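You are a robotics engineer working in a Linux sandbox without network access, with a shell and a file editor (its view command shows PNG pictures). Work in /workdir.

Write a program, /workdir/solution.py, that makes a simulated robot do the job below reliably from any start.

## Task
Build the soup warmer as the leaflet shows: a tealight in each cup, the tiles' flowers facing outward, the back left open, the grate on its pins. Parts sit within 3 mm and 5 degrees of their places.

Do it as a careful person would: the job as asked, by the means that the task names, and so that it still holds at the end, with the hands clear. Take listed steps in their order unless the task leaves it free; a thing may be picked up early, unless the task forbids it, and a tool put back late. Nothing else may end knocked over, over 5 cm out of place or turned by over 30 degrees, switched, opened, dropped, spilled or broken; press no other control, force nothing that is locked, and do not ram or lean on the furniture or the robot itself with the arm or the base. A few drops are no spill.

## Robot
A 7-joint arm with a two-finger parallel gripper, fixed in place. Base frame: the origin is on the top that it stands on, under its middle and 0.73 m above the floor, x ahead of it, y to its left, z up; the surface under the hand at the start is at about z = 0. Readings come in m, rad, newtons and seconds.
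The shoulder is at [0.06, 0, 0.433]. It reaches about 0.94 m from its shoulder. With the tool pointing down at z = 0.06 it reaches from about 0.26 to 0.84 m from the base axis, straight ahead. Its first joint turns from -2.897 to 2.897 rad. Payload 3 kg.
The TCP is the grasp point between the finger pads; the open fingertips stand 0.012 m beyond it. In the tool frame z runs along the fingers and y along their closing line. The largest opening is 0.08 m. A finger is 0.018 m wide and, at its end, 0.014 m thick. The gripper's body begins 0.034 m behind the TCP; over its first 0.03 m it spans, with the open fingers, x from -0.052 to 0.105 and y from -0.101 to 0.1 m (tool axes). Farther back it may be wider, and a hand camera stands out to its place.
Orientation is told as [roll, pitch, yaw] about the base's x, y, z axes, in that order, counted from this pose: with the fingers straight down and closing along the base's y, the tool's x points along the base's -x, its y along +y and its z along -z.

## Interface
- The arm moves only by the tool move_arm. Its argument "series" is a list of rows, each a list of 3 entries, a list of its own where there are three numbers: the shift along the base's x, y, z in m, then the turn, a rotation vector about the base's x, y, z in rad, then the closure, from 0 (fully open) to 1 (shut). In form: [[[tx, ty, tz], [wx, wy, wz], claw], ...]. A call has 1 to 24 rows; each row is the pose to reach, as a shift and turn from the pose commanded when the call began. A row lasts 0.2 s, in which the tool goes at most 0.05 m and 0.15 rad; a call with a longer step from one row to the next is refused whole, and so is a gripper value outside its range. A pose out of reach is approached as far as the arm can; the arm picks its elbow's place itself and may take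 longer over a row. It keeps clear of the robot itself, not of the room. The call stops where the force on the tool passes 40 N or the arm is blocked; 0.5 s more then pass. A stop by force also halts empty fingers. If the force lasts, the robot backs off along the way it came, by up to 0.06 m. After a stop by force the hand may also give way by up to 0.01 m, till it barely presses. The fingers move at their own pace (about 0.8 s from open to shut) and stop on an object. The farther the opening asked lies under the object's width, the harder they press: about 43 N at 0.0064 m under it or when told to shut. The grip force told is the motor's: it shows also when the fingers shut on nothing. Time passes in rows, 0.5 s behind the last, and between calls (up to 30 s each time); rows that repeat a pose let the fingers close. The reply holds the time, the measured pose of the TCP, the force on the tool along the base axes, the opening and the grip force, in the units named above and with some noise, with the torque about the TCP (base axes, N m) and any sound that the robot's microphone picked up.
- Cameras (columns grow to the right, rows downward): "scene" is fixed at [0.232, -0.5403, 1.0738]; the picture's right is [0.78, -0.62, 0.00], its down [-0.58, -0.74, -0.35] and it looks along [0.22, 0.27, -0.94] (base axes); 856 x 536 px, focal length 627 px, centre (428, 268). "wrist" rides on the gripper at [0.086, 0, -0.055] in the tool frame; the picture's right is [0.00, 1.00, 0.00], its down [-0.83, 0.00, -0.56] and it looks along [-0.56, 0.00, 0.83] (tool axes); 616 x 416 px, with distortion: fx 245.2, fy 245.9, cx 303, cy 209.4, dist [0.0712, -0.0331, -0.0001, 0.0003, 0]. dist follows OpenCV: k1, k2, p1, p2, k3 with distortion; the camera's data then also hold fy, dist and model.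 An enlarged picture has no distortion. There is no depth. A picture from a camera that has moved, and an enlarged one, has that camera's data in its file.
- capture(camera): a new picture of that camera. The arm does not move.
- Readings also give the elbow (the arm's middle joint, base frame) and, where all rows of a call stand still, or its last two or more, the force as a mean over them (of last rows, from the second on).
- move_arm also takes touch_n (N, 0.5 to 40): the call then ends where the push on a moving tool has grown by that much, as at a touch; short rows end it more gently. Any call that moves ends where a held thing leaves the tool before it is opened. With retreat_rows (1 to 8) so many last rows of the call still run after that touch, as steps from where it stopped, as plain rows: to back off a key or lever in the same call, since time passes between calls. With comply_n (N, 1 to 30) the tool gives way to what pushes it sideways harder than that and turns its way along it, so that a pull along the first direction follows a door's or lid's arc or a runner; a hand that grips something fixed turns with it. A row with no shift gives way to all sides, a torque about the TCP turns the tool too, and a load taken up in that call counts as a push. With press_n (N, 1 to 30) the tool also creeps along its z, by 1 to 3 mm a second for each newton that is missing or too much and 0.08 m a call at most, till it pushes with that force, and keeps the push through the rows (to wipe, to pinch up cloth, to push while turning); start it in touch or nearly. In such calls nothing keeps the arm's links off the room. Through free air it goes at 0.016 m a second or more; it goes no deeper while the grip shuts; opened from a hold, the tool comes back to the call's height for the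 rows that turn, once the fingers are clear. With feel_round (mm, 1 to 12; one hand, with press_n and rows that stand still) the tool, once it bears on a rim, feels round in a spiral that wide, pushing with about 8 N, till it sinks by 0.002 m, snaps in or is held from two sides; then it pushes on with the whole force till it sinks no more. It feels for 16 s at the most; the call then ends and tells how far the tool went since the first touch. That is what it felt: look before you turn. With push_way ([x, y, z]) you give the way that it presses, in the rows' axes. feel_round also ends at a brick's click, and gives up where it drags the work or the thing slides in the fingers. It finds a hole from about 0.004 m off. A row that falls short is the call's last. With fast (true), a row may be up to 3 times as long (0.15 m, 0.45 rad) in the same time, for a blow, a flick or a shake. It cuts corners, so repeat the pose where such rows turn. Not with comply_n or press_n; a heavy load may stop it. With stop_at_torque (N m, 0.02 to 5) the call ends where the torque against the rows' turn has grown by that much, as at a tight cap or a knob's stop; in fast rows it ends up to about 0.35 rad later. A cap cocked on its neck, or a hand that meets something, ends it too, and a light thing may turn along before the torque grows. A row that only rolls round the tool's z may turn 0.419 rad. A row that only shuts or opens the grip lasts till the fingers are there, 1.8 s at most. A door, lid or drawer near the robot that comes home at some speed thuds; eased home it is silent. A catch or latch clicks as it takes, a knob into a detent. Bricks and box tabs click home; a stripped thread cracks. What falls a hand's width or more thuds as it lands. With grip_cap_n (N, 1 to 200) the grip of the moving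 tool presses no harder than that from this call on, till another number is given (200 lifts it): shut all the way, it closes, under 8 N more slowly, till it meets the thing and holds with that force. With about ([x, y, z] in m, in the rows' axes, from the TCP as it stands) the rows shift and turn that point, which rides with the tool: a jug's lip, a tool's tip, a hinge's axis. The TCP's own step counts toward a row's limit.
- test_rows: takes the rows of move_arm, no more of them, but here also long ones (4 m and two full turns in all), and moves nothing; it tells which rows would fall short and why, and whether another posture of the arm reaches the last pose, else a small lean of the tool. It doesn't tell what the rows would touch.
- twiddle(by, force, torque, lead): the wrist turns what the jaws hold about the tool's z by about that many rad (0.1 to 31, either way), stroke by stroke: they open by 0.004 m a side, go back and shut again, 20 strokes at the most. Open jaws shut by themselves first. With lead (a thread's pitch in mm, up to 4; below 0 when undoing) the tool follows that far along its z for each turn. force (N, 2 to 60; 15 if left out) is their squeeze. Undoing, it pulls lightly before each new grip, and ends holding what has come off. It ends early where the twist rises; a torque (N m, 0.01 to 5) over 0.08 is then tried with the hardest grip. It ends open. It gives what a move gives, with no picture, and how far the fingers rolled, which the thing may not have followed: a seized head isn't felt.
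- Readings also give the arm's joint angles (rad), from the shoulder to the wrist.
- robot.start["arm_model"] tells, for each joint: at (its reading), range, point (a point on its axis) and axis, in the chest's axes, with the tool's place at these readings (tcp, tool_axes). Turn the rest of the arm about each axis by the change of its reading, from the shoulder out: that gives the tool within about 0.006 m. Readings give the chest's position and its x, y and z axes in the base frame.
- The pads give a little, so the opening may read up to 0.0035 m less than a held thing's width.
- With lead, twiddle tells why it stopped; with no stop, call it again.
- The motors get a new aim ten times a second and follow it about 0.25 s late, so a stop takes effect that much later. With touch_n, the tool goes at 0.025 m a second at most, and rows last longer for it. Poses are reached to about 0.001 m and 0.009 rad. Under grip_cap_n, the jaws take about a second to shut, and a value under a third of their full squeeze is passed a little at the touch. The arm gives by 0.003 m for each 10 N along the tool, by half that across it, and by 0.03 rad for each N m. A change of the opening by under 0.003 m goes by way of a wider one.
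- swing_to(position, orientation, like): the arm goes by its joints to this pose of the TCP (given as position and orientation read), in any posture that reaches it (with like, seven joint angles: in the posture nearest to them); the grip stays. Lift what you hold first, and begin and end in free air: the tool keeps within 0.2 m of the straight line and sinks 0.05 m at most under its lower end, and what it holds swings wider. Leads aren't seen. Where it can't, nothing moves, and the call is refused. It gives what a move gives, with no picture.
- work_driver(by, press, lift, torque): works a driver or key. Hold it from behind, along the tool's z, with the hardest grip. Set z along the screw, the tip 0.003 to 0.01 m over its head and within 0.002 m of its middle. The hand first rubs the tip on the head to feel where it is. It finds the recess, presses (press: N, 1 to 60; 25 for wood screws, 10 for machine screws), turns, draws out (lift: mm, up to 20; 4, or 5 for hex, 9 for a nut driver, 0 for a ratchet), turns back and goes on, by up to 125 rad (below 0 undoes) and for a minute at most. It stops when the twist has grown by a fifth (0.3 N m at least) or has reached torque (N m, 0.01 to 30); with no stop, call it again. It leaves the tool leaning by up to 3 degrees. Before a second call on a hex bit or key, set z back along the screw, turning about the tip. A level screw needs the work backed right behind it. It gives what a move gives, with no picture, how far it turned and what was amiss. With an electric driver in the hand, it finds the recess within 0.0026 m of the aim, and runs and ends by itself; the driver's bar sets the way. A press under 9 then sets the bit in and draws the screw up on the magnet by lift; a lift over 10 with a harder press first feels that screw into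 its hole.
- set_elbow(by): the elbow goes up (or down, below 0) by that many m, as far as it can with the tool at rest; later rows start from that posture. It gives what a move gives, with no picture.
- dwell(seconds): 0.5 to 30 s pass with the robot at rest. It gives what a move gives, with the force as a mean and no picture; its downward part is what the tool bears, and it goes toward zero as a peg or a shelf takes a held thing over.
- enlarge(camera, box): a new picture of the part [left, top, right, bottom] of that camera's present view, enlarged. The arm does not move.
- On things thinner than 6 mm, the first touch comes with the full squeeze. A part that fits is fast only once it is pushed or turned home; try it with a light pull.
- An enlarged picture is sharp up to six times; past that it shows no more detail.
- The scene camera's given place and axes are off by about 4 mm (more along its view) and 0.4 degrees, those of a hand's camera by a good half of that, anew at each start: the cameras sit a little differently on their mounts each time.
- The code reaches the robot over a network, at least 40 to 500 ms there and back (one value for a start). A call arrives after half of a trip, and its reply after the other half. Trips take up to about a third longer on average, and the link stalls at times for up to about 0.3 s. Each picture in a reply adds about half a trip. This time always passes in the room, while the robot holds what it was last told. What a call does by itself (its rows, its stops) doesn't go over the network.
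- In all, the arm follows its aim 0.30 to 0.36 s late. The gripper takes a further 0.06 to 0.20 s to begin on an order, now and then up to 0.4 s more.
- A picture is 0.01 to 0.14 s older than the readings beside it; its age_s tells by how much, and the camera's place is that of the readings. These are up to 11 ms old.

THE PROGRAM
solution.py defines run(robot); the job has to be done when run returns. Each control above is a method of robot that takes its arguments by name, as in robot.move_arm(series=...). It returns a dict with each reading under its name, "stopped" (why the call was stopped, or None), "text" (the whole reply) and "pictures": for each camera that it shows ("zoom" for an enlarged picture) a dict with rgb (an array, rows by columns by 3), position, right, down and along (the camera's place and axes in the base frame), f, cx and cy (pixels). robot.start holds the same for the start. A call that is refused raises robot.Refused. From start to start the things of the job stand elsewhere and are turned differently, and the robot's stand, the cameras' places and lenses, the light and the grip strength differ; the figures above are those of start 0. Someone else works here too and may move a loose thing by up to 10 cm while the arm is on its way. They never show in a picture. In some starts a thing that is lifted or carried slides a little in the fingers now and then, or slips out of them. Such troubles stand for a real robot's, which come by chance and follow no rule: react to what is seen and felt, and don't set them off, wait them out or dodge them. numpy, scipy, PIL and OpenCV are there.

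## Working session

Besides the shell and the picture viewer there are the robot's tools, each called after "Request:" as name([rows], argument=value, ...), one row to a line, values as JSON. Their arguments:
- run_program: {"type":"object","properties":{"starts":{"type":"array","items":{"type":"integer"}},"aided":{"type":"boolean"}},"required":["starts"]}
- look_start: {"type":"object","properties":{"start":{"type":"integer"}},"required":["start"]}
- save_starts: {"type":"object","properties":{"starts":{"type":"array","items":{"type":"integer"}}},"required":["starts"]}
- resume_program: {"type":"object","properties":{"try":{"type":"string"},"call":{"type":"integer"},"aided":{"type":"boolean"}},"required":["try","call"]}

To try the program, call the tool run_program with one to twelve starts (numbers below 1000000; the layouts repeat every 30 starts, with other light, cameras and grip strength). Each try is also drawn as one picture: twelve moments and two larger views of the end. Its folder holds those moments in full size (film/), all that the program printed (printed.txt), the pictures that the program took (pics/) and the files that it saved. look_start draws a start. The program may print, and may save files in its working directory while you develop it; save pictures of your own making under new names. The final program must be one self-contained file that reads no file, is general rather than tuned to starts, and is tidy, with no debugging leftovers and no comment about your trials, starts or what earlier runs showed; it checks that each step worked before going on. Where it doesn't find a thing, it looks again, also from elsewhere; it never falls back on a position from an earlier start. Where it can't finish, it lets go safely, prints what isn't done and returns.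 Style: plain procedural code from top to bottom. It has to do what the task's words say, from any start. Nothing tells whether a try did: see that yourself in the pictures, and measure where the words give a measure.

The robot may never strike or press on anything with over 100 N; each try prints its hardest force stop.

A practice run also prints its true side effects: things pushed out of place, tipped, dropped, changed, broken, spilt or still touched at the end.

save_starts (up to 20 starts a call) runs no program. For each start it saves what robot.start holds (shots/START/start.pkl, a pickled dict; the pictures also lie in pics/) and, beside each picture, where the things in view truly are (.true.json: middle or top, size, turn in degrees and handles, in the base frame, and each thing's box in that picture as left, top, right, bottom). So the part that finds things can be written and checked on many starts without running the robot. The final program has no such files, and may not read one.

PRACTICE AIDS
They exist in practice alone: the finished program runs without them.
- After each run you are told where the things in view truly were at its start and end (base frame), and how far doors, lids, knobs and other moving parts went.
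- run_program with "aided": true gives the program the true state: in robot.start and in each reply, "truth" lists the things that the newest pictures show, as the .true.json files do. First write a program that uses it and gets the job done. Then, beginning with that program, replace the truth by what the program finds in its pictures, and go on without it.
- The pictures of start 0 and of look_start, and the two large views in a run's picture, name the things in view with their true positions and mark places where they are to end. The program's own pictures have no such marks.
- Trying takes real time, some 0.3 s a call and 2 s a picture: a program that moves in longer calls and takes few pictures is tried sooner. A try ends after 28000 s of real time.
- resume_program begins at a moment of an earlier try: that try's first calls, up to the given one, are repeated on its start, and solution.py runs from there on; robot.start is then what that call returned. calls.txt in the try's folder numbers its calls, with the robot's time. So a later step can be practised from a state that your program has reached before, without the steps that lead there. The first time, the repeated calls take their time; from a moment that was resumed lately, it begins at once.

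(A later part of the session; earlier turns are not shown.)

```bash
cd /workdir && cat src/5_job.py
```

```text
# ---------------------------------------------------------------- finding things

SURVEY = [(1.5, 0.3, 0.45), (0.75, 0.3, 0.45), (0, 0.3, 0.45), (-0.8, 0.3, 0.4),
          (-0.6, 0.54, 0.2), (0, 0.54, 0.2), (0.6, 0.54, 0.2)]
LOOSE = ("grate", "post", "cup", "tile", "tealight")


def survey():
    """Pictures of the whole table from high up; each round takes them from other places."""
    shift, twist = [(0, 0), (-0.3, 0.9), (-0.15, -0.9)][world["surveys"] % 3]
    world["surveys"] += 1
    views = []
    for bearing, radius, pitch in SURVEY:
        place = world["arm"]["points"][0] + radius * frame(yaw=bearing + shift)[:3, 0]
        travel(frame((*place[:2], 0.42), bearing + shift + twist, 0.3 if twist else pitch))
        views.append(make_view(world["robot"].capture(camera="wrist")["pictures"]["wrist"]))
    return views


def look_around(place, bearing, slope=55 * DEG, distance=0.24):
    """Pictures of a place on the table from two sides."""
    target, views = np.array([place[0], place[1], 25 * MM]), []
    for turn in (-35, 35):
        if look_from(target, bearing + turn * DEG, slope, distance, views):
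            views.append(look())
    return views


def move_base(pose):
    for part in world["parts"]:
        if part["slot"] is not None:
            part["pose"] = pose @ inv(base()["pose"]) @ part["pose"]
    base()["pose"] = pose


def calibrate(overviews):
    """Measures the base from several sides, and with it how the camera sits on the hand."""
    views, middle = [], base()["pose"][:3, 3] + [0, 0, 11 * MM]
    for turn, slope, distance in ((0, 55, 0.26), (-80, 65, 0.2), (90, 75, 0.22), (170, 55, 0.24)):
        if look_from(middle, polar(base()["pose"])[0] + turn * DEG, slope * DEG, distance, views):
            views.append(look_closely(apply(base()["pose"], extent("base"))))
    if len(views) < 2:
        return False
    pose, sigma = base()["pose"], [0.01, 0.01, 0.02 * MM, 2e-4, 2e-4, 0.1] + [5 * MM] * 3 + [0.01] * 3
    for reach in (8 * MM, 2 * MM):
        pose, share = fit(base(), views + overviews, pose, sigma, reach)
    move_base(label_in_front(base(), views, pose))
    return share > 0.75


def check_base(view):
    """Keeps track of the base. Tells whether a picture shows it in its place."""
    pose, share = fit(base(), [view], base()["pose"], [MM, MM, 0.02 * MM, 2e-4, 2e-4, 0.01], 3 * MM)
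    if share > 0.6:
        move_base(pose)
    return share > 0.6


def find_base():
    """Looks for the base from two sides, around its last place. Tells whether it was found."""
    near = base()["pose"][:3, 3]
    pose, merit = locate(base(), look_around(near, polar(frame(near))[0], 68 * DEG, 0.33), near, 0.12)
    if merit > FOUND:
        move_base(pose)
    return merit > FOUND


def measure(part, views):
    """Refines the pose of a resting part. Tells whether it is still there."""
    pose, merit = fit_resting(part, views, part["pose"])
    if merit < 1.6:
        other, other_merit = locate(part, views, part["pose"][:2, 3], 25 * MM)
        if other_merit > merit + 0.2:
            pose, merit = other, other_merit
    # Seen edge-on, a tile does not show which way it faces.
    if merit < FOUND or part["kind"] == "tile" and pose[:3, 1] @ part["pose"][:3, 1] < 0:
        return False
    part["pose"] = pose
    return True


def find_missing(views):
    """Looks for missing parts in these pictures, then closely where one was last seen or may lie."""
    doubts = {kind: discover(kind, views) for kind in LOOSE}
    for kind in LOOSE:
        places = [(part["pose"][:2, 3], None) for part in world["lost"] if part["kind"] == kind]
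        if kind == "tile":
            places += [(tile["pose"][:2, 3], heading(tile["pose"]) + 90 * DEG) for tile in loose(kind)[:2]]
        for place, bearing in (places + [(place, None) for place in doubts[kind]])[:4]:
            if missing(kind):
                closer = look_around(place, polar(frame((*place, 0)))[0] if bearing is None else bearing)
                for part in loose(kind):
                    if np.linalg.norm(part["pose"][:2, 3] - place) < 0.1 and len(closer) > 1:
                        measure(part, closer)
                discover(kind, closer)
    world["lost"] = []


def get_bearings():
    """Maps the table, calibrates the camera and finds the parts. Tells whether the base was found."""
    while world["surveys"] < 3:
        views = survey()
        world.update(parts=[], tall=np.zeros_like(world["tall"]), mount=np.eye(4))
        learn_wood(views)
        map_mats(views)
        discover("base", views)
        map_tall_things(views)
        if parts_of("base") and calibrate(views):
            map_mats(views)
            map_holders(views)
            map_tall_things(views)
            find_missing([cover_tall_things(view) for view in views])
            return True
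    return False


def take_stock(view):
    """Strikes off the loose parts whose places a picture shows bare, and adds those it shows anew."""
    for kind in ("grate", "post", *ROUND):
        for part in loose(kind):
            if colour_share(part, [view], part["pose"], ["wood", "blue"]) > 0.7:
                lose(part)
        discover(kind, [view])


# ---------------------------------------------------------------- picking and placing

def choose(kind):
    """The next part of a kind, and how to take it. Fallen ones go first, while most seats are free."""
    upright = [min(map(tilt, alike(kind, part["pose"]))) < 20 * DEG and apart(part["pose"], base()["pose"]) > 0.11 for part in loose(kind)]
    fallen = [part for part, stands in zip(loose(kind), upright) if not stands]
    others = [part for part, stands in zip(loose(kind), upright) if stands]
    for parts in (fallen, others):
        plans = [plan for part in parts for plan in plan_building(part)]
        if all(plan["cost"] > 7 for plan in plans):
            plans += [plan for part in parts for plan in plan_stopovers(part)]
        if all(plan["cost"] > 14 for plan in plans):
            plans = [plan for part in parts for plan in plan_slides(part)] or plans
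        if plans:
            return min(plans, key=lambda plan: plan["cost"])
    return None


def holding():
    return world["gap"] > 0.8 * WIDTH[world["held"]["kind"]] - MM


def lower_to(pose, stride, force, settle=0):
    """Lines the hand up over a pose and lowers it until it touches. Gives the height that is left."""
    follow([backed_off(pose, world["hand"][2, 3]), pose], stride, settle, touch_n=force)
    return world["hand"][2, 3] - pose[2, 3]


def sight(plan, gap):
    """Looks at a part from above and again from close by. Tells whether it can be taken as planned."""
    part, kind = plan["part"], plan["part"]["kind"]
    planned, views = part["pose"], []
    ask_gap(max(gap, 30 * MM))
    # From above a tile shows only its edge, so it is looked at from the front first.
    if kind == "tile" and look_from(planned[:3, 3], heading(planned) + 90 * DEG, 60 * DEG, 0.22):
        views.append(look())
    for close in (False, True):
        top = planned[2, 3] + height_under(kind, planned)
        hover = backed_off(part["pose"] @ plan["grip"], top + (24 if close else 80) * MM)
        arrived = follow([hover], touch_n=6) if close else travel(hover)
        views.append(look_closely(apply(part["pose"], extent(kind, 6 * MM))) if close else look())
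        if not close:
            take_stock(views[-1])
        if not any(other is part for other in world["parts"]):
            return False
        if not (arrived and measure(part, views)):
            part["failures"] += 1
            lose(part)
            return False
        if apart(part["pose"], planned) > 8 * MM or askew(part["pose"], planned) > 10 * DEG:
            return False
        if not np.isfinite(crowding(height_map(part), (part["pose"] @ plan["grip"])[None], gap)[0]):
            return False
        ask_gap(gap)
    return not take_seat(part)


def pick_up(plan):
    """Goes to a part and grips it. Tells whether the fingers hold it."""
    part = plan["part"]
    if not sight(plan, plan["width"] + PLAY):
        return False
    part["failures"] += 1
    if lower_to(part["pose"] @ plan["grip"], 4 * MM, 6, settle=1) > 2.5 * MM:
        follow([shifted(world["hand"], z=40 * MM)])
        lose(part)
        return False
    hold = inv(plan["grip"])
    hold[[0, 2], 3] = (inv(world["hand"]) @ part["pose"])[[0, 2], 3]
    ask_gap(0)
    follow([world["hand"]])
    world.update(held=part, hold=hold)
    if not holding() or world["gap"] > plan["width"] + 2 * MM:
        let_go()
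        lose(part)
    return world["held"] is not None


def slide(plan):
    """Presses the closed fingertips lightly on a part and draws it to where it can be gripped."""
    part = plan["part"]
    if sight(plan, 0):
        lower_to(shifted(part["pose"] @ plan["grip"], z=-12 * MM), 2 * MM, 3)
        start = world["hand"]
        arrived = follow([shifted(start, *plan["slide"])], 4 * MM, press_n=5, push_way=[0, 0, -1])
        part["failures"] = 0 if arrived else part["failures"] + 1
        part["pose"] = shifted(part["pose"], *(world["hand"] - start)[:2, 3])
        follow([shifted(world["hand"], z=z * MM) for z in (5, 80)])
        lose(part)


def let_go():
    """Opens the fingers and lifts them clear."""
    ask_gap(max(world["gap"], WIDTH[world["held"]["kind"]]) + PLAY)
    world["held"] = None
    for _ in range(2):
        if follow([shifted(world["hand"], z=z * MM) for z in (0, 0, 0, 5, 15, 30, 70)], 25 * MM):
            break


def measure_hold():
    """Measures how the part sits in the fingers, where it may have slid. Tells whether it was seen."""
    part = world["held"]
    around = apply(part["pose"], extent(part["kind"], 4 * MM))
    view = look_closely(np.vstack([around, around - [0, 0, 14 * MM]]))
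    hand, sigma = view["hand"], [1.5 * MM, 0.3 * MM, 1.5 * MM, 0.4 * DEG, 2 * DEG, 0.4 * DEG]
    down = unit(hand[2, :3] * [-1, 0, -1])
    best, best_share = fit(part, [view], hand @ world["hold"], sigma, 2.5 * MM, hand)
    for turn in (0, -8, 8, -18, 18):
        for slide in (0, 4, 8, 12, 16, 21, -4, -9) if best_share < 0.9 else ():
            start = hand @ frame(down * slide * MM, pitch=turn * DEG) @ world["hold"]
            pose, share = fit(part, [view], start, sigma, 2.5 * MM, hand)
            if share > best_share + 0.02:
                best, best_share = pose, share
    if best_share > 0.5:
        world["hold"], part["pose"] = inv(hand) @ best, best
    return best_share > 0.5


def best_place(targets):
    """For the part as it is held: the easiest of its poses on these targets, or None."""
    part = world["held"]
    ends = [pose for target in targets for pose in alike(part["kind"], target)]
    hands, costs = hand_options(part, ends, [inv(world["hold"])], world["gap"] + PLAY, DROP[part["kind"]] + MM)
    costs = costs[0] + [30 * np.linalg.norm((hand - world["hand"])[:2, 3]) + 4 * askew(hand, world["hand"])
                        for hand in hands[0]]
    return ends[costs.argmin()] if np.isfinite(costs.min()) else None


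def insert(target):
    """Lowers the held part into its seat, feeling for the way if it catches. Tells whether it is in."""
    kind = world["held"]["kind"]
    depth, slack = DEPTH[kind], SLACK[kind]
    planned = target @ inv(world["hold"])
    ready = shifted(planned, z=depth + (12 if kind == "tile" else 4) * MM)
    if lower_to(ready, 5 * MM, 6, settle=2) > 2 * MM or not holding() or not measure_hold():
        return False
    place = target @ inv(world["hold"])
    if apart(place, planned) > 2.5 * MM:
        return False
    beyond = max(2 * MM, slack / 4)
    if lower_to(shifted(place, z=-beyond), 2 * MM, 12) - beyond > slack and holding():
        move([world["hand"]] * 12, press_n=12, feel_round=3, push_way=[0, 0, -1])
        measure_hold()
    return holding() and world["held"]["pose"][2, 3] - target[2, 3] < slack


def check_seat(part, seat):
    """Looks whether a part that was let go sits in its place; if not, it counts as loose again."""
    view = look_closely(apply(seat, extent(part["kind"], 8 * MM)))
    part["pose"], share = fit(part, [view], seat, [MM, MM, MM, 2 * DEG, 2 * DEG, 2 * DEG], 3 * MM)
    if share < 0.65 or not take_seat(part):
        part["pose"] = seat
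        if measure(part, look_around(seat[:3, 3], polar(seat)[0], 60 * DEG, 0.22)):
            take_seat(part)
        else:
            lose(part)


def put_in(plan):
    """Carries the held part to its seat, lines it up by sight, lowers it and lets it go."""
    part, kind = plan["part"], plan["part"]["kind"]
    rise = DEPTH[kind] + 40 * MM
    above, just_found = shifted(plan["place"], z=rise), False
    for _ in range(6):
        if apart(above, world["hand"]) > 2 * MM or askew(above, world["hand"]) > 2 * DEG:
            travel(above)
        if not holding():
            return
        in_place = check_base(look()) or just_found
        just_found = not in_place and find_base()
        target = best_place(seats(kind).values()) if holding() and measure_hold() else None
        if target is None:
            return
        above = shifted(target @ inv(world["hold"]), z=rise)
        if in_place and np.linalg.norm((above - world["hand"])[:2, 3]) < 10 * MM and askew(above, world["hand"]) < 8 * DEG:
            if insert(target):
                let_go()
                return check_seat(part, target)
            follow([shifted(world["hand"], z=above[2, 3] - world["hand"][2, 3])], 15 * MM)


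def set_down(spots):
    """Sets the held part down on the open table, squarely as it is seen in the fingers."""
    part = world["held"]
    for _ in range(3):
        target, hold = best_place(spots), world["hold"]
        target = shifted(part["pose"], *(spots[0] - part["pose"])[:3, 3]) if target is None else target
        travel(shifted(target @ inv(hold), z=30 * MM))
        if not holding():
            return
        if not measure_hold() or apart(hold, world["hold"]) < 6 * MM and askew(hold, world["hold"]) < 6 * DEG:
            break
    lower_to(shifted(target @ inv(world["hold"]), z=-15 * MM), 2 * MM, 4)
    if holding():
        let_go()
        part["pose"][2, 3] = height_under(part["kind"], part["pose"])


def inspect():
    """Looks the warmer over from two sides. A tile that faces inward, or a part that is gone, is lost."""
    views = look_around(base()["pose"][:3, 3], polar(base()["pose"])[0], 58 * DEG, 0.28)
    for part in parts_of("tealight") + parts_of("post") + parts_of("tile") if len(views) > 1 else ():
        poses = np.array([part["pose"], part["pose"] @ frame(yaw=np.pi)])
        as_built, reversed_ = agreement(colour_maps(part, views, part["pose"][:3, 3]), poses)
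        if part["kind"] == "tile" and reversed_ > as_built or fit_resting(part, views, part["pose"])[1] < 0.7:
            lose(part)


def build():
    """Puts in one part after the other, as long as there is one to be found and a way to take it."""
    inspected = False
    for _ in range(48):
        kind = next((kind for kind in SLOTS if seats(kind)), None)
        if kind is None:
            return
        if kind == "grate" and not inspected:
            inspect()
        inspected = kind == "grate"
        if world["lost"]:
            find_missing([])
            continue
        unseen = any(missing(kind) for kind in LOOSE) and world["surveys"] < 2
        plan = None if unseen else choose(kind)
        if plan is None:
            if world["surveys"] >= 4:
                return
            find_missing([cover_tall_things(view) for view in survey()])
        elif "slide" in plan:
            slide(plan)
        elif pick_up(plan):
            if "spots" in plan:
                plan["part"]["failures"] = 0
            else:
                put_in(plan)
            if world["held"] and holding():
                set_down(plan.get("spots") or free_spots(plan["part"]))
            if world["held"]:
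                lose(world["held"])
                let_go()


def run(robot):
    empty = np.zeros(MAP_POINTS.shape[:2], np.float32)
    world.update(robot=robot, parts=[], lost=[], held=None, hold=None, claw=0.0, mount=np.eye(4), surveys=0,
                 chance=np.random.default_rng(0),
                 ground=empty, holders=empty, tall=empty + 0.3)
    note(robot.start)
    learn_arm(robot.start)
    learn_lens(robot.start["pictures"]["wrist"])
    if not get_bearings():
        print("Nothing is done: the base was not found.")
        return
    build()
    follow([shifted(world["hand"], z=0.1)])
    for kind in SLOTS:
        if seats(kind):
            print(f"Not done: {len(seats(kind))} of {len(SLOTS[kind])} {kind}s are not in place.")
```

```bash
cd /workdir && cat src/1_geometry.py src/3_arm.py
```

```text
"""Builds the soup warmer: cups, tealights, posts, tiles, grate, in the leaflet's order.

Parts are found by their colours in the hand camera's pictures and measured by fitting their
edges. Each is looked at again before it is gripped, in the fingers before it is put in, and in
its place afterwards. Lengths are in metres, and poses are 4 x 4 matrices. A part's frame is at its
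middle; the hand's frame is at the TCP, with z toward the wrist and x away from the camera.
"""
import cv2
import numpy as np
from scipy import ndimage
from scipy.spatial.transform import Rotation

MM = 0.001
DEG = np.pi / 180
world = {}


# ---------------------------------------------------------------- poses

def frame(place=(0, 0, 0), yaw=0.0, pitch=0.0, roll=0.0):
    pose = np.eye(4)
    pose[:3, :3] = Rotation.from_euler("xyz", [roll, pitch, yaw]).as_matrix()
    pose[:3, 3] = place
    return pose


def nudge(step):
    """The pose made of a shift and a rotation vector; rows of them give as many poses."""
    pose = np.tile(np.eye(4), (*step.shape[:-1], 1, 1))
    pose[..., :3, :3] = Rotation.from_rotvec(step[..., 3:6]).as_matrix()
    pose[..., :3, 3] = step[..., :3]
    return pose


def shifted(pose, x=0.0, y=0.0, z=0.0):
    moved = pose.copy()
    moved[..., :3, 3] += (x, y, z)
    return moved


def turned(pose, turn):
    """A pose turned on the spot by a rotation vector in the base axes."""
    moved = pose.copy()
    moved[:3, :3] = Rotation.from_rotvec(turn).as_matrix() @ pose[:3, :3]
    return moved


def difference(target, pose):
    """The shift and the rotation vector, in the base axes, that lead from pose to target."""
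    turn = Rotation.from_matrix(target[:3, :3] @ pose[:3, :3].T).as_rotvec()
    return target[:3, 3] - pose[:3, 3], turn


def apply(pose, points):
    return np.asarray(points) @ pose[:3, :3].T + pose[:3, 3]


def heading(pose):
    return np.arctan2(-pose[..., 0, 1], pose[..., 1, 1])


def tilt(pose):
    return np.arccos(np.clip(pose[..., 2, 2], -1, 1))


def apart(first, second):
    return np.linalg.norm(first[:3, 3] - second[:3, 3])


def askew(first, second):
    return np.linalg.norm(difference(first, second)[1])


def unit(vectors):
    return vectors / (np.linalg.norm(vectors, axis=-1, keepdims=True) + 1e-12)


inv = np.linalg.inv


# ---------------------------------------------------------------- shapes (given in mm)

def box(x, y, z):
    """A solid: its middle, its half sizes and whether it is round."""
    spans = np.array([x, y, z], float) * MM
    return spans.mean(1), np.abs(spans[:, 1] - spans[:, 0]) / 2, False


def cylinder(radius, z):
    return box((-radius, radius), (-radius, radius), z)[:2] + (True,)


def ring(count):
    angles = np.arange(count) * 2 * np.pi / count
    return np.c_[np.cos(angles), np.sin(angles), np.zeros(count)]


def corners(solid):
    middle, half, is_round = solid
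    plan = ring(16) if is_round else np.array([[1, 1, 0], [-1, 1, 0], [-1, -1, 0], [1, -1, 0]])
    return middle + half * np.vstack([plan + [0, 0, 1], plan - [0, 0, 1]])


def within(solids, points):
    inside = np.zeros(len(points), bool)
    for middle, half, is_round in solids:
        local = np.abs(points - middle) / half
        inside |= (local < 1).all(1) & (not is_round or np.hypot(local[:, 0], local[:, 1]) < 1)
    return inside


def edge_samples(points, tangents, first, second, bevel):
    """Rows of point, tangent, the normals of the two faces that meet there, and edge radius."""
    columns = np.broadcast_arrays(points, tangents, first, second)
    return np.c_[np.hstack(columns), np.full(len(points), bevel * MM)]


def circle_edges(middle, radius, count, up=1, side=1, bevel=0.0):
    """The rim of a round body (side 1), or a line on a flat face (side 0)."""
    out, face = ring(count), np.array([0.0, 0.0, up])
    return edge_samples((np.array(middle) + radius * out) * MM, np.cross(face, out), face,
                        out if side else face, bevel)


def rectangle_edges(middle, half, spacing):
    """The outline of a rectangle on a face that looks up."""
    points = corners((np.array(middle) * MM, np.array([*half, 0]) * MM, False))[:4]
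    lines = []
    for start, end in zip(points, np.roll(points, 1, 0)):
        count = max(2, round(np.linalg.norm(end - start) / MM / spacing))
        along = (np.arange(count)[:, None] + 1) / (count + 1)
        lines.append(edge_samples(start + along * (end - start), unit(end - start),
                                  [0, 0, 1], [0, 0, 1], 0))
    return np.vstack(lines)


def box_edges(solids, spacing, bevel, least=3):
    """The outer edges of a body made of boxes."""
    lines, axes = [], np.eye(3)
    for middle, half, _ in solids:
        for axis in range(3):
            count = max(least, round(2 * half[axis] / MM / spacing))
            along = (2 * (np.arange(count)[:, None] + 1) / (count + 1) - 1) * axes[axis]
            for first in (axes[axis - 1], -axes[axis - 1]):
                for second in (axes[axis - 2], -axes[axis - 2]):
                    points = middle + half * (along + first + second)
                    seam = within(solids, points + 0.1 * MM * (first - second))
                    seam |= within(solids, points + 0.1 * MM * (second - first))
                    lines.append(edge_samples(points, axes[axis], first, second, bevel)[~seam])
    return np.vstack(lines)


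def skin(solids, spacing):
    """Samples of a body's surface: rows of point and outward normal, as long as the area it stands for."""
    rows = []
    for middle, half, is_round in solids:
        counts = np.ceil(2 * half / MM / spacing).astype(int)
        for normal in np.vstack([np.eye(3), -np.eye(3)]):
            steps = [[side] if side else (2 * np.arange(count) + 1) / count - 1
                     for side, count in zip(normal, counts)]
            grid = np.stack(np.meshgrid(*steps), -1).reshape(-1, 3)
            normals = np.tile(normal * 4 * half[normal == 0].prod() / len(grid), (len(grid), 1))
            if is_round and not normal[2]:
                grid[:, :2] = unit(grid[:, :2])
                normals = grid * [1, 1, 0] * np.linalg.norm(normals[0]) * np.pi / 4
            points = middle + half * grid
            outer = ~within(solids, points + 0.1 * MM * unit(normals))
            outer &= within(solids, points - 0.1 * MM * unit(normals))
            rows.append(np.c_[points, normals][outer])
    return np.vstack(rows)


def top_of(samples):
    return samples[samples[:, 5] > 0]


def tile_skin():
    """A tile is beige but for its face, which is white with pink flowers."""
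    samples = skin(TILE, 5.6)
    face = samples[:, 4] < 0
    bloom = np.any([np.hypot(samples[:, 0] / MM - x, samples[:, 2] / MM) < radius for x, radius in FLOWERS], 0)
    return dict(pink=samples[face & bloom] * [1, 1, 1, 3, 3, 3], glaze=samples[face & ~bloom],
                beige=samples[~face])


def posed_edges(pose, edges):
    directions = edges[:, 3:12].reshape(-1, 3) @ pose[:3, :3].T
    return np.c_[apply(pose, edges[:, :3]), directions.reshape(-1, 9), edges[:, 12]]


SIGNS = [(-1, -1), (1, -1), (1, 1), (-1, 1)]
SOCKETS = [(65 * x, 65 * y) for x, y in SIGNS]
RECESSES = [(-28, 0), (28, 0)]
LABEL = (0, -75.6, 11.2)
FLOWERS = [(-31, 9), (0, 13), (31, 9)]
TILE_FACE = frame((0, -2 * MM, 0), roll=90 * DEG)

BASE = [box((-82.5, 82.5), (-82.5, 82.5), (-11, 11))]
CUP = [cylinder(22.2, (-9, 9))]
TEALIGHT = [cylinder(19, (-8, 8))]
POST = [box((2.5 * x, 10 * x), (2.5 * y, 10 * y), (-25.5, 28.5)) for x, y in SIGNS] + [
    box((-5, 5), (-5, 5), (-25.5, 28.5)), box((-7, 7), (-7, 7), (-35.3, -25.5)),
    cylinder(3.5, (28.5, 36.5))]
TILE = [box((-59.5, 59.5), (-2, 2), (-25, 25))]
GRATE = [box(x, (-57, 57), (-4.5, 4.5)) for x in ((-74, -57), (-36, -28), (-4, 4), (28, 36), (57, 74))] + [
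    box((-74, 74), (57 * side, 74 * side), (-4.5, 4.5)) for side in (-1, 1)]

# For each kind: its solids, half size, how many turns about its z look alike, how many the kit
# holds, its skin by colours, and its edges.
KINDS = {
    "base": dict(
        solids=BASE, half=(82.5, 82.5, 11), alike=4, count=1,
        skin=dict(slate=top_of(skin(BASE, 9))),
        edges=np.vstack([box_edges(BASE, 7, 0.7), rectangle_edges(LABEL, (25.2, 4.6), 5)]
                        + [rectangle_edges((x, y, 10.8), (7.4, 7.4), 3) for x, y in SOCKETS])),
    "cup": dict(
        solids=CUP, half=(22.2, 22.2, 9), alike=24, count=2,
        skin=dict(gold=skin(CUP, 4.5)),
        edges=np.vstack([circle_edges((0, 0, 9), 22.2, 60, bevel=0.3),
                         circle_edges((0, 0, -7.5), 22.2, 60, up=-1, bevel=0.3)])),
    "tealight": dict(
        solids=TEALIGHT, half=(19, 19, 8), alike=24, count=2,
        skin=dict(white=top_of(skin(TEALIGHT, 3))),
        edges=np.vstack([circle_edges((0, 0, 8), 19, 60, bevel=0.3),
                         circle_edges((0, 0, -8), 19, 40, up=-1, bevel=0.8)])),
    "post": dict(
        solids=POST, half=(10, 10, 36.5), alike=4, count=4,
        skin=dict(copper=skin([box((-10, 10), (-10, 10), (-25.5, 28.5))] + POST[-2:], 4.5)),
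        edges=box_edges(POST[:-1], 2.5, 0.3)),
    "tile": dict(
        solids=TILE, half=(59.5, 2, 25), alike=1, count=3,
        skin=tile_skin(),
        edges=np.vstack([box_edges([box((-59.5, 59.5), (-2.1, 2.1), (-25, 25))], 6, 0.4, least=9)] + [
            posed_edges(TILE_FACE, circle_edges((x, 0, 0), 0.33 * radius, 12, side=0))
            for x, radius in FLOWERS])),
    "grate": dict(
        solids=GRATE, half=(74, 74, 4.5), alike=2, count=1,
        skin=dict(black=skin(GRATE, 9)),
        edges=box_edges(GRATE, 5, 0.3)),
}
ROUND = ("cup", "tealight")

# Where the parts belong, in the frame of the base and in the leaflet's order.
SLOTS = {
    "cup": [frame((x * MM, y * MM, 15.5 * MM)) for x, y in RECESSES],
    "tealight": [frame((x * MM, y * MM, 24 * MM)) for x, y in RECESSES],
    "post": [frame((x * MM, y * MM, 36.5 * MM)) for x, y in SOCKETS],
    "tile": [frame(yaw=yaw * DEG) @ frame((0, -65 * MM, 36 * MM)) for yaw in (0, 90, -90)],
    "grate": [frame((0, 0, 69.5 * MM))],
}


def extent(kind, margin=0.0):
    return corners((0, np.array(KINDS[kind]["half"]) * MM + margin, kind in ROUND))


def alike(kind, pose):
    """All poses that look like this one. A tile looks the same with its other long edge up."""
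    if kind == "tile":
        return [pose, pose @ frame(pitch=np.pi)]
    count = KINDS[kind]["alike"]
    return [pose @ frame(yaw=k * 2 * np.pi / count) for k in range(count)]


def height_under(kind, pose):
    """How far a part reaches below its middle."""
    half, up = np.array(KINDS[kind]["half"]) * MM, np.abs(pose[..., 2, :3])
    if kind in ROUND:
        return half[0] * np.hypot(up[..., 0], up[..., 1]) + half[2] * up[..., 2]
    return up @ half


def levelled(kind, pose):
    """The nearest pose in which a part rests squarely on one of its sides."""
    up = pose[2, :3]
    side = np.eye(3)[np.abs(up).argmax()] * np.sign(up)
    if kind in ROUND and not side[2]:
        side = unit(up * [1, 1, 0])
    axis = pose[:3, :3] @ np.cross(side, up)
    return turned(pose, unit(axis) * np.arcsin(np.linalg.norm(axis)))


def finger_solids(gap):
    inner = gap / MM / 2
    return [box((-width, width), (side * inner, side * (inner + thickness)), z)
            for side in (-1, 1)
            for width, thickness, z in ((9, 14.5, (-12, 6)), (10, 21, (6, 20)), (11, 27, (20, 36)))]


HAND = [box((-19, 19), (-103, 103), (34, 44)), box((-24, 24), (-103, 103), (44, 60)),
        box((-32, 32), (-103, 103), (60, 105)), box((30, 54), (-24, 24), (45, 88)),
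        box((-105, -75), (-20, 20), (48, 66)), box((-113, -30), (-20, 20), (64, 98)),
        cylinder(48, (105, 200))]
PALM = box((-17, 17), (-100, 100), (35.5, 100))
PLINTH = box((-195, 153), (-136, 216), (0, 101))
ROBOT = [box((-195, 153), (-136, 216), (68, 101)), box((-70, 160), (-100, 100), (101, 330))]


# ---------------------------------------------------------------- the arm

# Changes of the joint angles that swing the wrist aside, by less and by more.
ASIDE = [(side * shoulder, 0.2, -1.1 * side * shoulder, 0.6, side * wrist, -0.9, -0.87 * side * wrist)
         for shoulder, wrist in ((-0.8, 1.5), (-0.4, 2.2)) for side in (1, -1)]


def learn_arm(start):
    model, chest = start["arm_model"], np.array(start["chest position"])
    hand = frame(chest + model["tcp"])
    hand[:3, :3] = np.array(model["tool_axes"]).T * [-1, 1, -1]
    world["arm"] = dict(at=np.array(model["at"]), range=np.array(model["range"]), hand=hand,
                        axes=np.array(model["axis"]), points=chest + model["point"])


def arm_chain(joints):
    """For rows of joint angles: the hand's poses, and the joints' axes and places."""
    arm = world["arm"]
    pose, axes, points = np.tile(np.eye(4), (len(joints), 1, 1)), [], []
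    for angles, axis, point in zip((joints - arm["at"]).T, arm["axes"], arm["points"]):
        axes.append(pose[:, :3, :3] @ axis)
        points.append(pose[:, :3, :3] @ point + pose[:, :3, 3])
        turn = np.tile(np.eye(4), (len(joints), 1, 1))
        turn[:, :3, :3] = Rotation.from_rotvec(np.outer(angles, axis)).as_matrix()
        turn[:, :3, 3] = point - turn[:, :3, :3] @ point
        pose = pose @ turn
    return pose @ arm["hand"], np.stack(axes, 1), np.stack(points, 1)


def polar(poses):
    """Bearing and distance from the shoulder, and the hand's twist against that bearing."""
    offset = poses[..., :2, 3] - world["arm"]["points"][0, :2]
    bearing = np.arctan2(offset[..., 1], offset[..., 0])
    middle = -world["arm"]["range"][6].mean()
    twist = (heading(poses) - bearing - middle + np.pi) % (2 * np.pi) - np.pi + middle
    return bearing, np.linalg.norm(offset, axis=-1), twist


def solve_joints(poses, seeds):
    """Joint angles near these for hand poses, and how near the arm is to its limits (inf: out of reach)."""
    low, high = world["arm"]["range"].T + np.outer([0.4, -0.03], np.arange(7) == 3)
    joints = seeds
    for count in range(36):
        hands, axes, points = arm_chain(joints)
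        turn = Rotation.from_matrix(poses[:, :3, :3] @ hands[:, :3, :3].transpose(0, 2, 1)).as_rotvec()
        miss = np.c_[poses[:, :3, 3] - hands[:, :3, 3], 0.3 * turn]
        slopes = np.dstack([np.cross(axes, hands[:, None, :3, 3] - points), 0.3 * axes])
        drift = 0.1 * (seeds - joints) * [0, 0, 1, 0, 1, 0, 0] * (count < 24)
        rest = miss - (slopes * drift[..., None]).sum(1)
        damped = slopes.transpose(0, 2, 1) @ slopes + 4e-4 * np.eye(6)
        step = (slopes @ np.linalg.solve(damped, rest[..., None]))[..., 0] + drift
        step /= np.maximum(1, np.abs(step).max(1, keepdims=True) / 0.4)
        joints = np.clip(joints + step, low, high)
    spare = np.minimum(joints - low, high - joints)
    strain = (np.maximum(0.4 - spare, 0) ** 2).sum(1) * 12 + 0.1 * joints[:, 4] ** 2
    reached = (np.linalg.norm(miss, axis=1) < MM) & (spare.min(1) > 0.02)
    return joints, np.where(reached, strain, np.inf)


def cramped(joints, lift):
    """Tells where the arm would fold too tightly if the hand were lifted from these postures."""
    wrist = arm_chain(joints)[2][:, 5] - world["arm"]["points"][0]
    wrist[:, 2] += np.clip(-wrist[:, 2], 0, lift)
    return np.linalg.norm(wrist, axis=1) < 0.24


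def postures(poses, lift=85 * MM):
    """Joint angles for hand poses, with their strain. Close to the robot the wrist is swung aside."""
    bearing, _, twist = polar(poses)
    seeds = np.tile([0, 0.4, 0, 2.0, 0, 0.7, 0], (len(poses), 1))
    seeds[:, 0], seeds[:, 6] = bearing, -twist
    joints, strain = solve_joints(poses, seeds)
    tight = cramped(joints, lift) | (joints[:, 3] > 2.9)
    strain += 7 * cramped(joints, lift)
    for change in ASIDE if tight.any() else ():
        other, other_strain = solve_joints(poses[tight], seeds[tight] + change)
        other_strain += 1 + 0.2 * other[:, 4] ** 2 + 7 * cramped(other, lift)
        better = other_strain < strain[tight]
        index = np.flatnonzero(tight)[better]
        joints[index], strain[index] = other[better], other_strain[better]
    return joints, strain


def note(reply):
    """Takes in the readings of a reply."""
    world["hand"] = frame(reply["position"], *reply["orientation"][::-1])
    world.update(gap=reply["finger_gap"], joints=np.array(reply["joint angles"]))
    if world["held"]:
        world["held"]["pose"] = world["hand"] @ world["hold"]
    return reply


def rows_to(poses):
    """The rows that lead through these poses; their turns go on smoothly past half a circle."""
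    rows, last = [], np.zeros(3)
    for pose in poses:
        shift, turn = difference(pose, world["hand"])
        last = min(turn, turn - 2 * np.pi * unit(turn), key=lambda option: np.linalg.norm(option - last))
        rows.append([shift.tolist(), last.tolist(), world["claw"]])
    return rows


def move(poses, **options):
    """One call of rows through these poses. Tells whether it ran to its end."""
    try:
        return not note(world["robot"].move_arm(series=rows_to(poses), **options))["stopped"]
    except world["robot"].Refused:
        return False


def follow(waypoints, stride=42 * MM, settle=2, **options):
    """Moves the hand through poses in short rows. Tells whether it got to the last one."""
    poses, last = [], world["hand"]
    for waypoint in waypoints:
        shift, turn = difference(waypoint, last)
        count = int(max(np.linalg.norm(shift) / stride, np.linalg.norm(turn) / 0.125)) + 1
        for share in np.arange(1, count + 1) / count:
            poses.append(shifted(turned(last, share * turn), *share * shift))
        last = waypoint
    while poses:
        batch, poses = poses[:24 - settle], poses[24 - settle:]
        if not move(batch + batch[-1:] * (0 if poses else settle), **options):
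            return False
        if apart(world["hand"], batch[-1]) > 5 * MM or askew(world["hand"], batch[-1]) > 2.2 * DEG:
            return False
    return True


def backed_off(hand, height):
    """The hand's pose at another height, such that the fingers stay on either side of what they grip."""
    way = np.array([0, 0, 1]) - hand[2, 1] * hand[:3, 1]
    return shifted(hand, *way * (height - hand[2, 3]) / way[2])


def ask_gap(width):
    """Sets the opening of the fingers for the moves to come."""
    world["claw"] = float(np.clip(1 - width / 0.08, 0, 1))


# ---------------------------------------------------------------- keeping clear

def surface_points(solids, spacing):
    points = []
    for middle, half, is_round in solids:
        counts = np.ceil(2 * half / spacing).astype(int) + 1
        grid = np.stack(np.meshgrid(*[np.linspace(-1, 1, count) for count in counts]), -1).reshape(-1, 3)
        grid = grid[np.abs(grid).max(1) > 0.999]
        if is_round:
            grid[:, :2] /= np.maximum(1, np.linalg.norm(grid[:, :2], axis=1, keepdims=True))
        points.append(middle + half * grid)
    return np.vstack(points)


def height_map(without=None):
    """The height of what stands on the table, but for one part."""
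    heights = np.zeros_like(world["ground"])
    bodies = [corners(PLINTH)] + [apply(part["pose"], corners(solid)) for part in world["parts"]
                                  if part is not without for solid in KINDS[part["kind"]]["solids"]]
    for body in sorted(bodies, key=lambda body: body[:, 2].max()):
        paint(heights, cells(body), float(body[:, 2].max()))
    # Holders that show through the grate are under it.
    holders = world["holders"] * (without is None or without["kind"] != "grate")
    return np.maximum.reduce([heights, world["ground"], holders, world["tall"]])


def headroom(heights, poses, points):
    """For each pose, how far the lowest of these points is above the map."""
    placed = points @ poses[:, :3, :3].transpose(0, 2, 1) + poses[:, None, :3, 3]
    return (placed[..., 2] - lookup(heights, placed)).min(1)


def crowding(heights, poses, gap):
    """How close the hand comes to things at these poses (inf: it would touch them)."""
    fingers, body = surface_points(finger_solids(gap), 7 * MM), surface_points(HAND, 14 * MM)
    cost = np.zeros(len(poses))
    for margin, penalty in ((2, np.inf), (4, 2.0), (8, 0.6), (16, 0.15)):
        live = np.isfinite(cost)
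        close = headroom(cv2.dilate(heights, disc(margin * MM)), poses[live], fingers) < 0.8 * MM
        close |= headroom(cv2.dilate(heights, disc((margin + 4) * MM)), poses[live], body) < (2 + margin / 2) * MM
        cost[live] += np.where(close, penalty, 0)
    return cost


def pose_costs(heights, poses, gap):
    """How awkward these hand poses are for the arm and for what stands around (inf: impossible)."""
    cost = crowding(heights, poses, gap) + 2 * tilt(poses) ** 2
    live = np.isfinite(cost)
    if live.any():
        joints, strain = postures(poses[live])
        elbow, wrist = arm_chain(joints)[2][:, [3, 5]].transpose(1, 0, 2)
        links = np.stack([wrist + (elbow - wrist) * share for share in (0, 0.2, 0.4, 0.6)], 1)
        room = (links[..., 2] - lookup(cv2.dilate(heights, np.ones((55, 55), np.uint8)), links)).min(1)
        outline = poses[live, :2, :3] @ surface_points(HAND, 60 * MM).T + poses[live, :2, 3:]
        column = np.linalg.norm(outline - world["arm"]["points"][0, :2, None], axis=1).min(1)
        cost[live] += np.where((room > 70 * MM) & (column > 0.1), strain + 7 * (column < 0.125), np.inf)
    return cost


def raised(pose, lift, seed=None):
    """A pose lifted, and moved away from the robot if the arm cannot fold that far; with its posture."""
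    outward = frame(yaw=polar(pose)[0])[:3, 0]
    poses = np.array([shifted(pose, *(outward * more * MM + [0, 0, lift])) for more in range(0, 160, 20)])
    if seed is None:
        joints, strain = postures(poses, 10 * MM)
    else:
        joints, strain = solve_joints(poses, np.tile(seed, (len(poses), 1)))
    first = (np.isfinite(strain) & (joints[:, 3] < 2.97)).argmax()
    return poses[first], joints[first]


def route(start, goal):
    """The poses over start and goal between which the arm swings clear of everything, and its postures."""
    load, points = world["held"], surface_points(finger_solids(0.08) + HAND, 20 * MM)
    if load:
        points = np.vstack([points, apply(world["hold"], surface_points(KINDS[load["kind"]]["solids"], 20 * MM))])
    heights = np.maximum(cv2.dilate(height_map(load), disc(24 * MM)), 80 * MM) + (22 if load else 12) * MM
    lifts = np.maximum(-headroom(heights, np.array([start, goal]), points), 0)
    for _ in range(8):
        tops, ends = zip(raised(start, lifts[0], world["joints"]), raised(goal, lifts[1]))
        joints = np.linspace(*ends, 37)
        lack = np.maximum(-headroom(heights, arm_chain(joints)[0], points), 0)
        if lack.max() < 3 * MM:
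            break
        lifts += np.minimum([lack[:26].max(), lack[-26:].max()], 0.08)
    return tops, joints


def swing(pose, joints):
    """Takes the hand to a pose by the joints, into this posture. Tells whether it got there."""
    orientation = Rotation.from_matrix(pose[:3, :3]).as_euler("xyz")
    try:
        note(world["robot"].swing_to(position=pose[:3, 3].tolist(), orientation=orientation.tolist(),
                                     like=joints.tolist()))
    except world["robot"].Refused:
        return False
    return apart(world["hand"], pose) < 5 * MM and askew(world["hand"], pose) < 2 * DEG


def travel(goal):
    """Goes up, across and down to a pose above the table. Tells whether the hand is there."""
    start = world["hand"]
    (first, last), joints = route(start, goal)
    rise, fall = first[2, 3] - start[2, 3], min(last[2, 3] - goal[2, 3], 70 * MM)
    if rise > 4 * MM:
        follow([shifted(start, z=z * MM) for z in (3, 12, 70) if z * MM < rise] + [first], settle=0)
    bow = polar(np.array([first, last]))[1].max() * (1 - np.cos((joints[-1, 0] - joints[0, 0]) / 2))
    legs = min(1 + int(np.sqrt(bow / 0.15)), 4)
    path = np.concatenate([arm_chain(joints[:-1])[0], [last]])
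    for end in range(36 // legs, 37, 36 // legs):
        if not (swing(path[end], joints[end]) or follow(path[end - 36 // legs + 3:end + 1:3])):
            return False
    return apart(last, goal) < 4 * MM or follow([shifted(goal, z=fall), goal])


# ---------------------------------------------------------------- looking

def look():
    return cover_tall_things(make_view(world["robot"].capture(camera="wrist")["pictures"]["wrist"]))


def look_closely(points):
    """An enlarged picture of the part of the view that holds these points."""
    lens = world["lens"]
    pixels = project(lens, points, world["hand"] @ inv(lens["hand_in_camera"]) @ world["mount"])
    low, high = np.clip(pixels.min(0), 0, lens["size"]), np.clip(pixels.max(0), 0, lens["size"])
    size = lens["size"] * np.clip(((high - low + 24) / lens["size"]).max(), 1 / 6, 0.95)
    corner = np.clip((low + high - size) / 2, 0, lens["size"] - size)
    area = [int(value) for value in (*corner, *(corner + size))]
    return make_view(world["robot"].enlarge(camera="wrist", box=area)["pictures"]["zoom"])


def viewpoint(target, bearing, slope, distance):
    """The hand's pose that sets the camera a distance from a target, looking down at a slope."""
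    sight = frame(yaw=bearing, pitch=slope)[:3, 0]
    hand = frame(yaw=bearing, pitch=slope - 62 * DEG)
    eye = inv(world["lens"]["hand_in_camera"])[:3, 3]
    return shifted(hand, *(target - distance * sight - hand[:3, :3] @ eye))


def look_from(target, bearing, slope, distance, earlier=()):
    """Goes to an easy viewpoint near the one asked for, and away from those of earlier pictures."""
    changes = [(turn, tip, more) for turn in range(-165, 181, 15) for tip in (0, -12, 12) for more in (0, 0.04)]
    poses = np.array([viewpoint(target, bearing + turn * DEG, slope + tip * DEG, distance + more)
                      for turn, tip, more in changes])
    heights = np.maximum(height_map(world["held"]), 90 * MM)
    cost = pose_costs(heights, poses, 0.08) + np.abs(changes) @ [0.03, 0.04, 10]
    cost += 80 * np.maximum(0.33 - polar(poses)[1], 0)
    sights = unit((poses @ inv(world["lens"]["hand_in_camera"]))[:, :3, 3] - target)
    for view in earlier:
        cost += 8 * (sights @ unit(camera_of(view)[:3, 3] - target) > np.cos(28 * DEG))
    return np.isfinite(cost.min()) and travel(poses[cost.argmin()])
```

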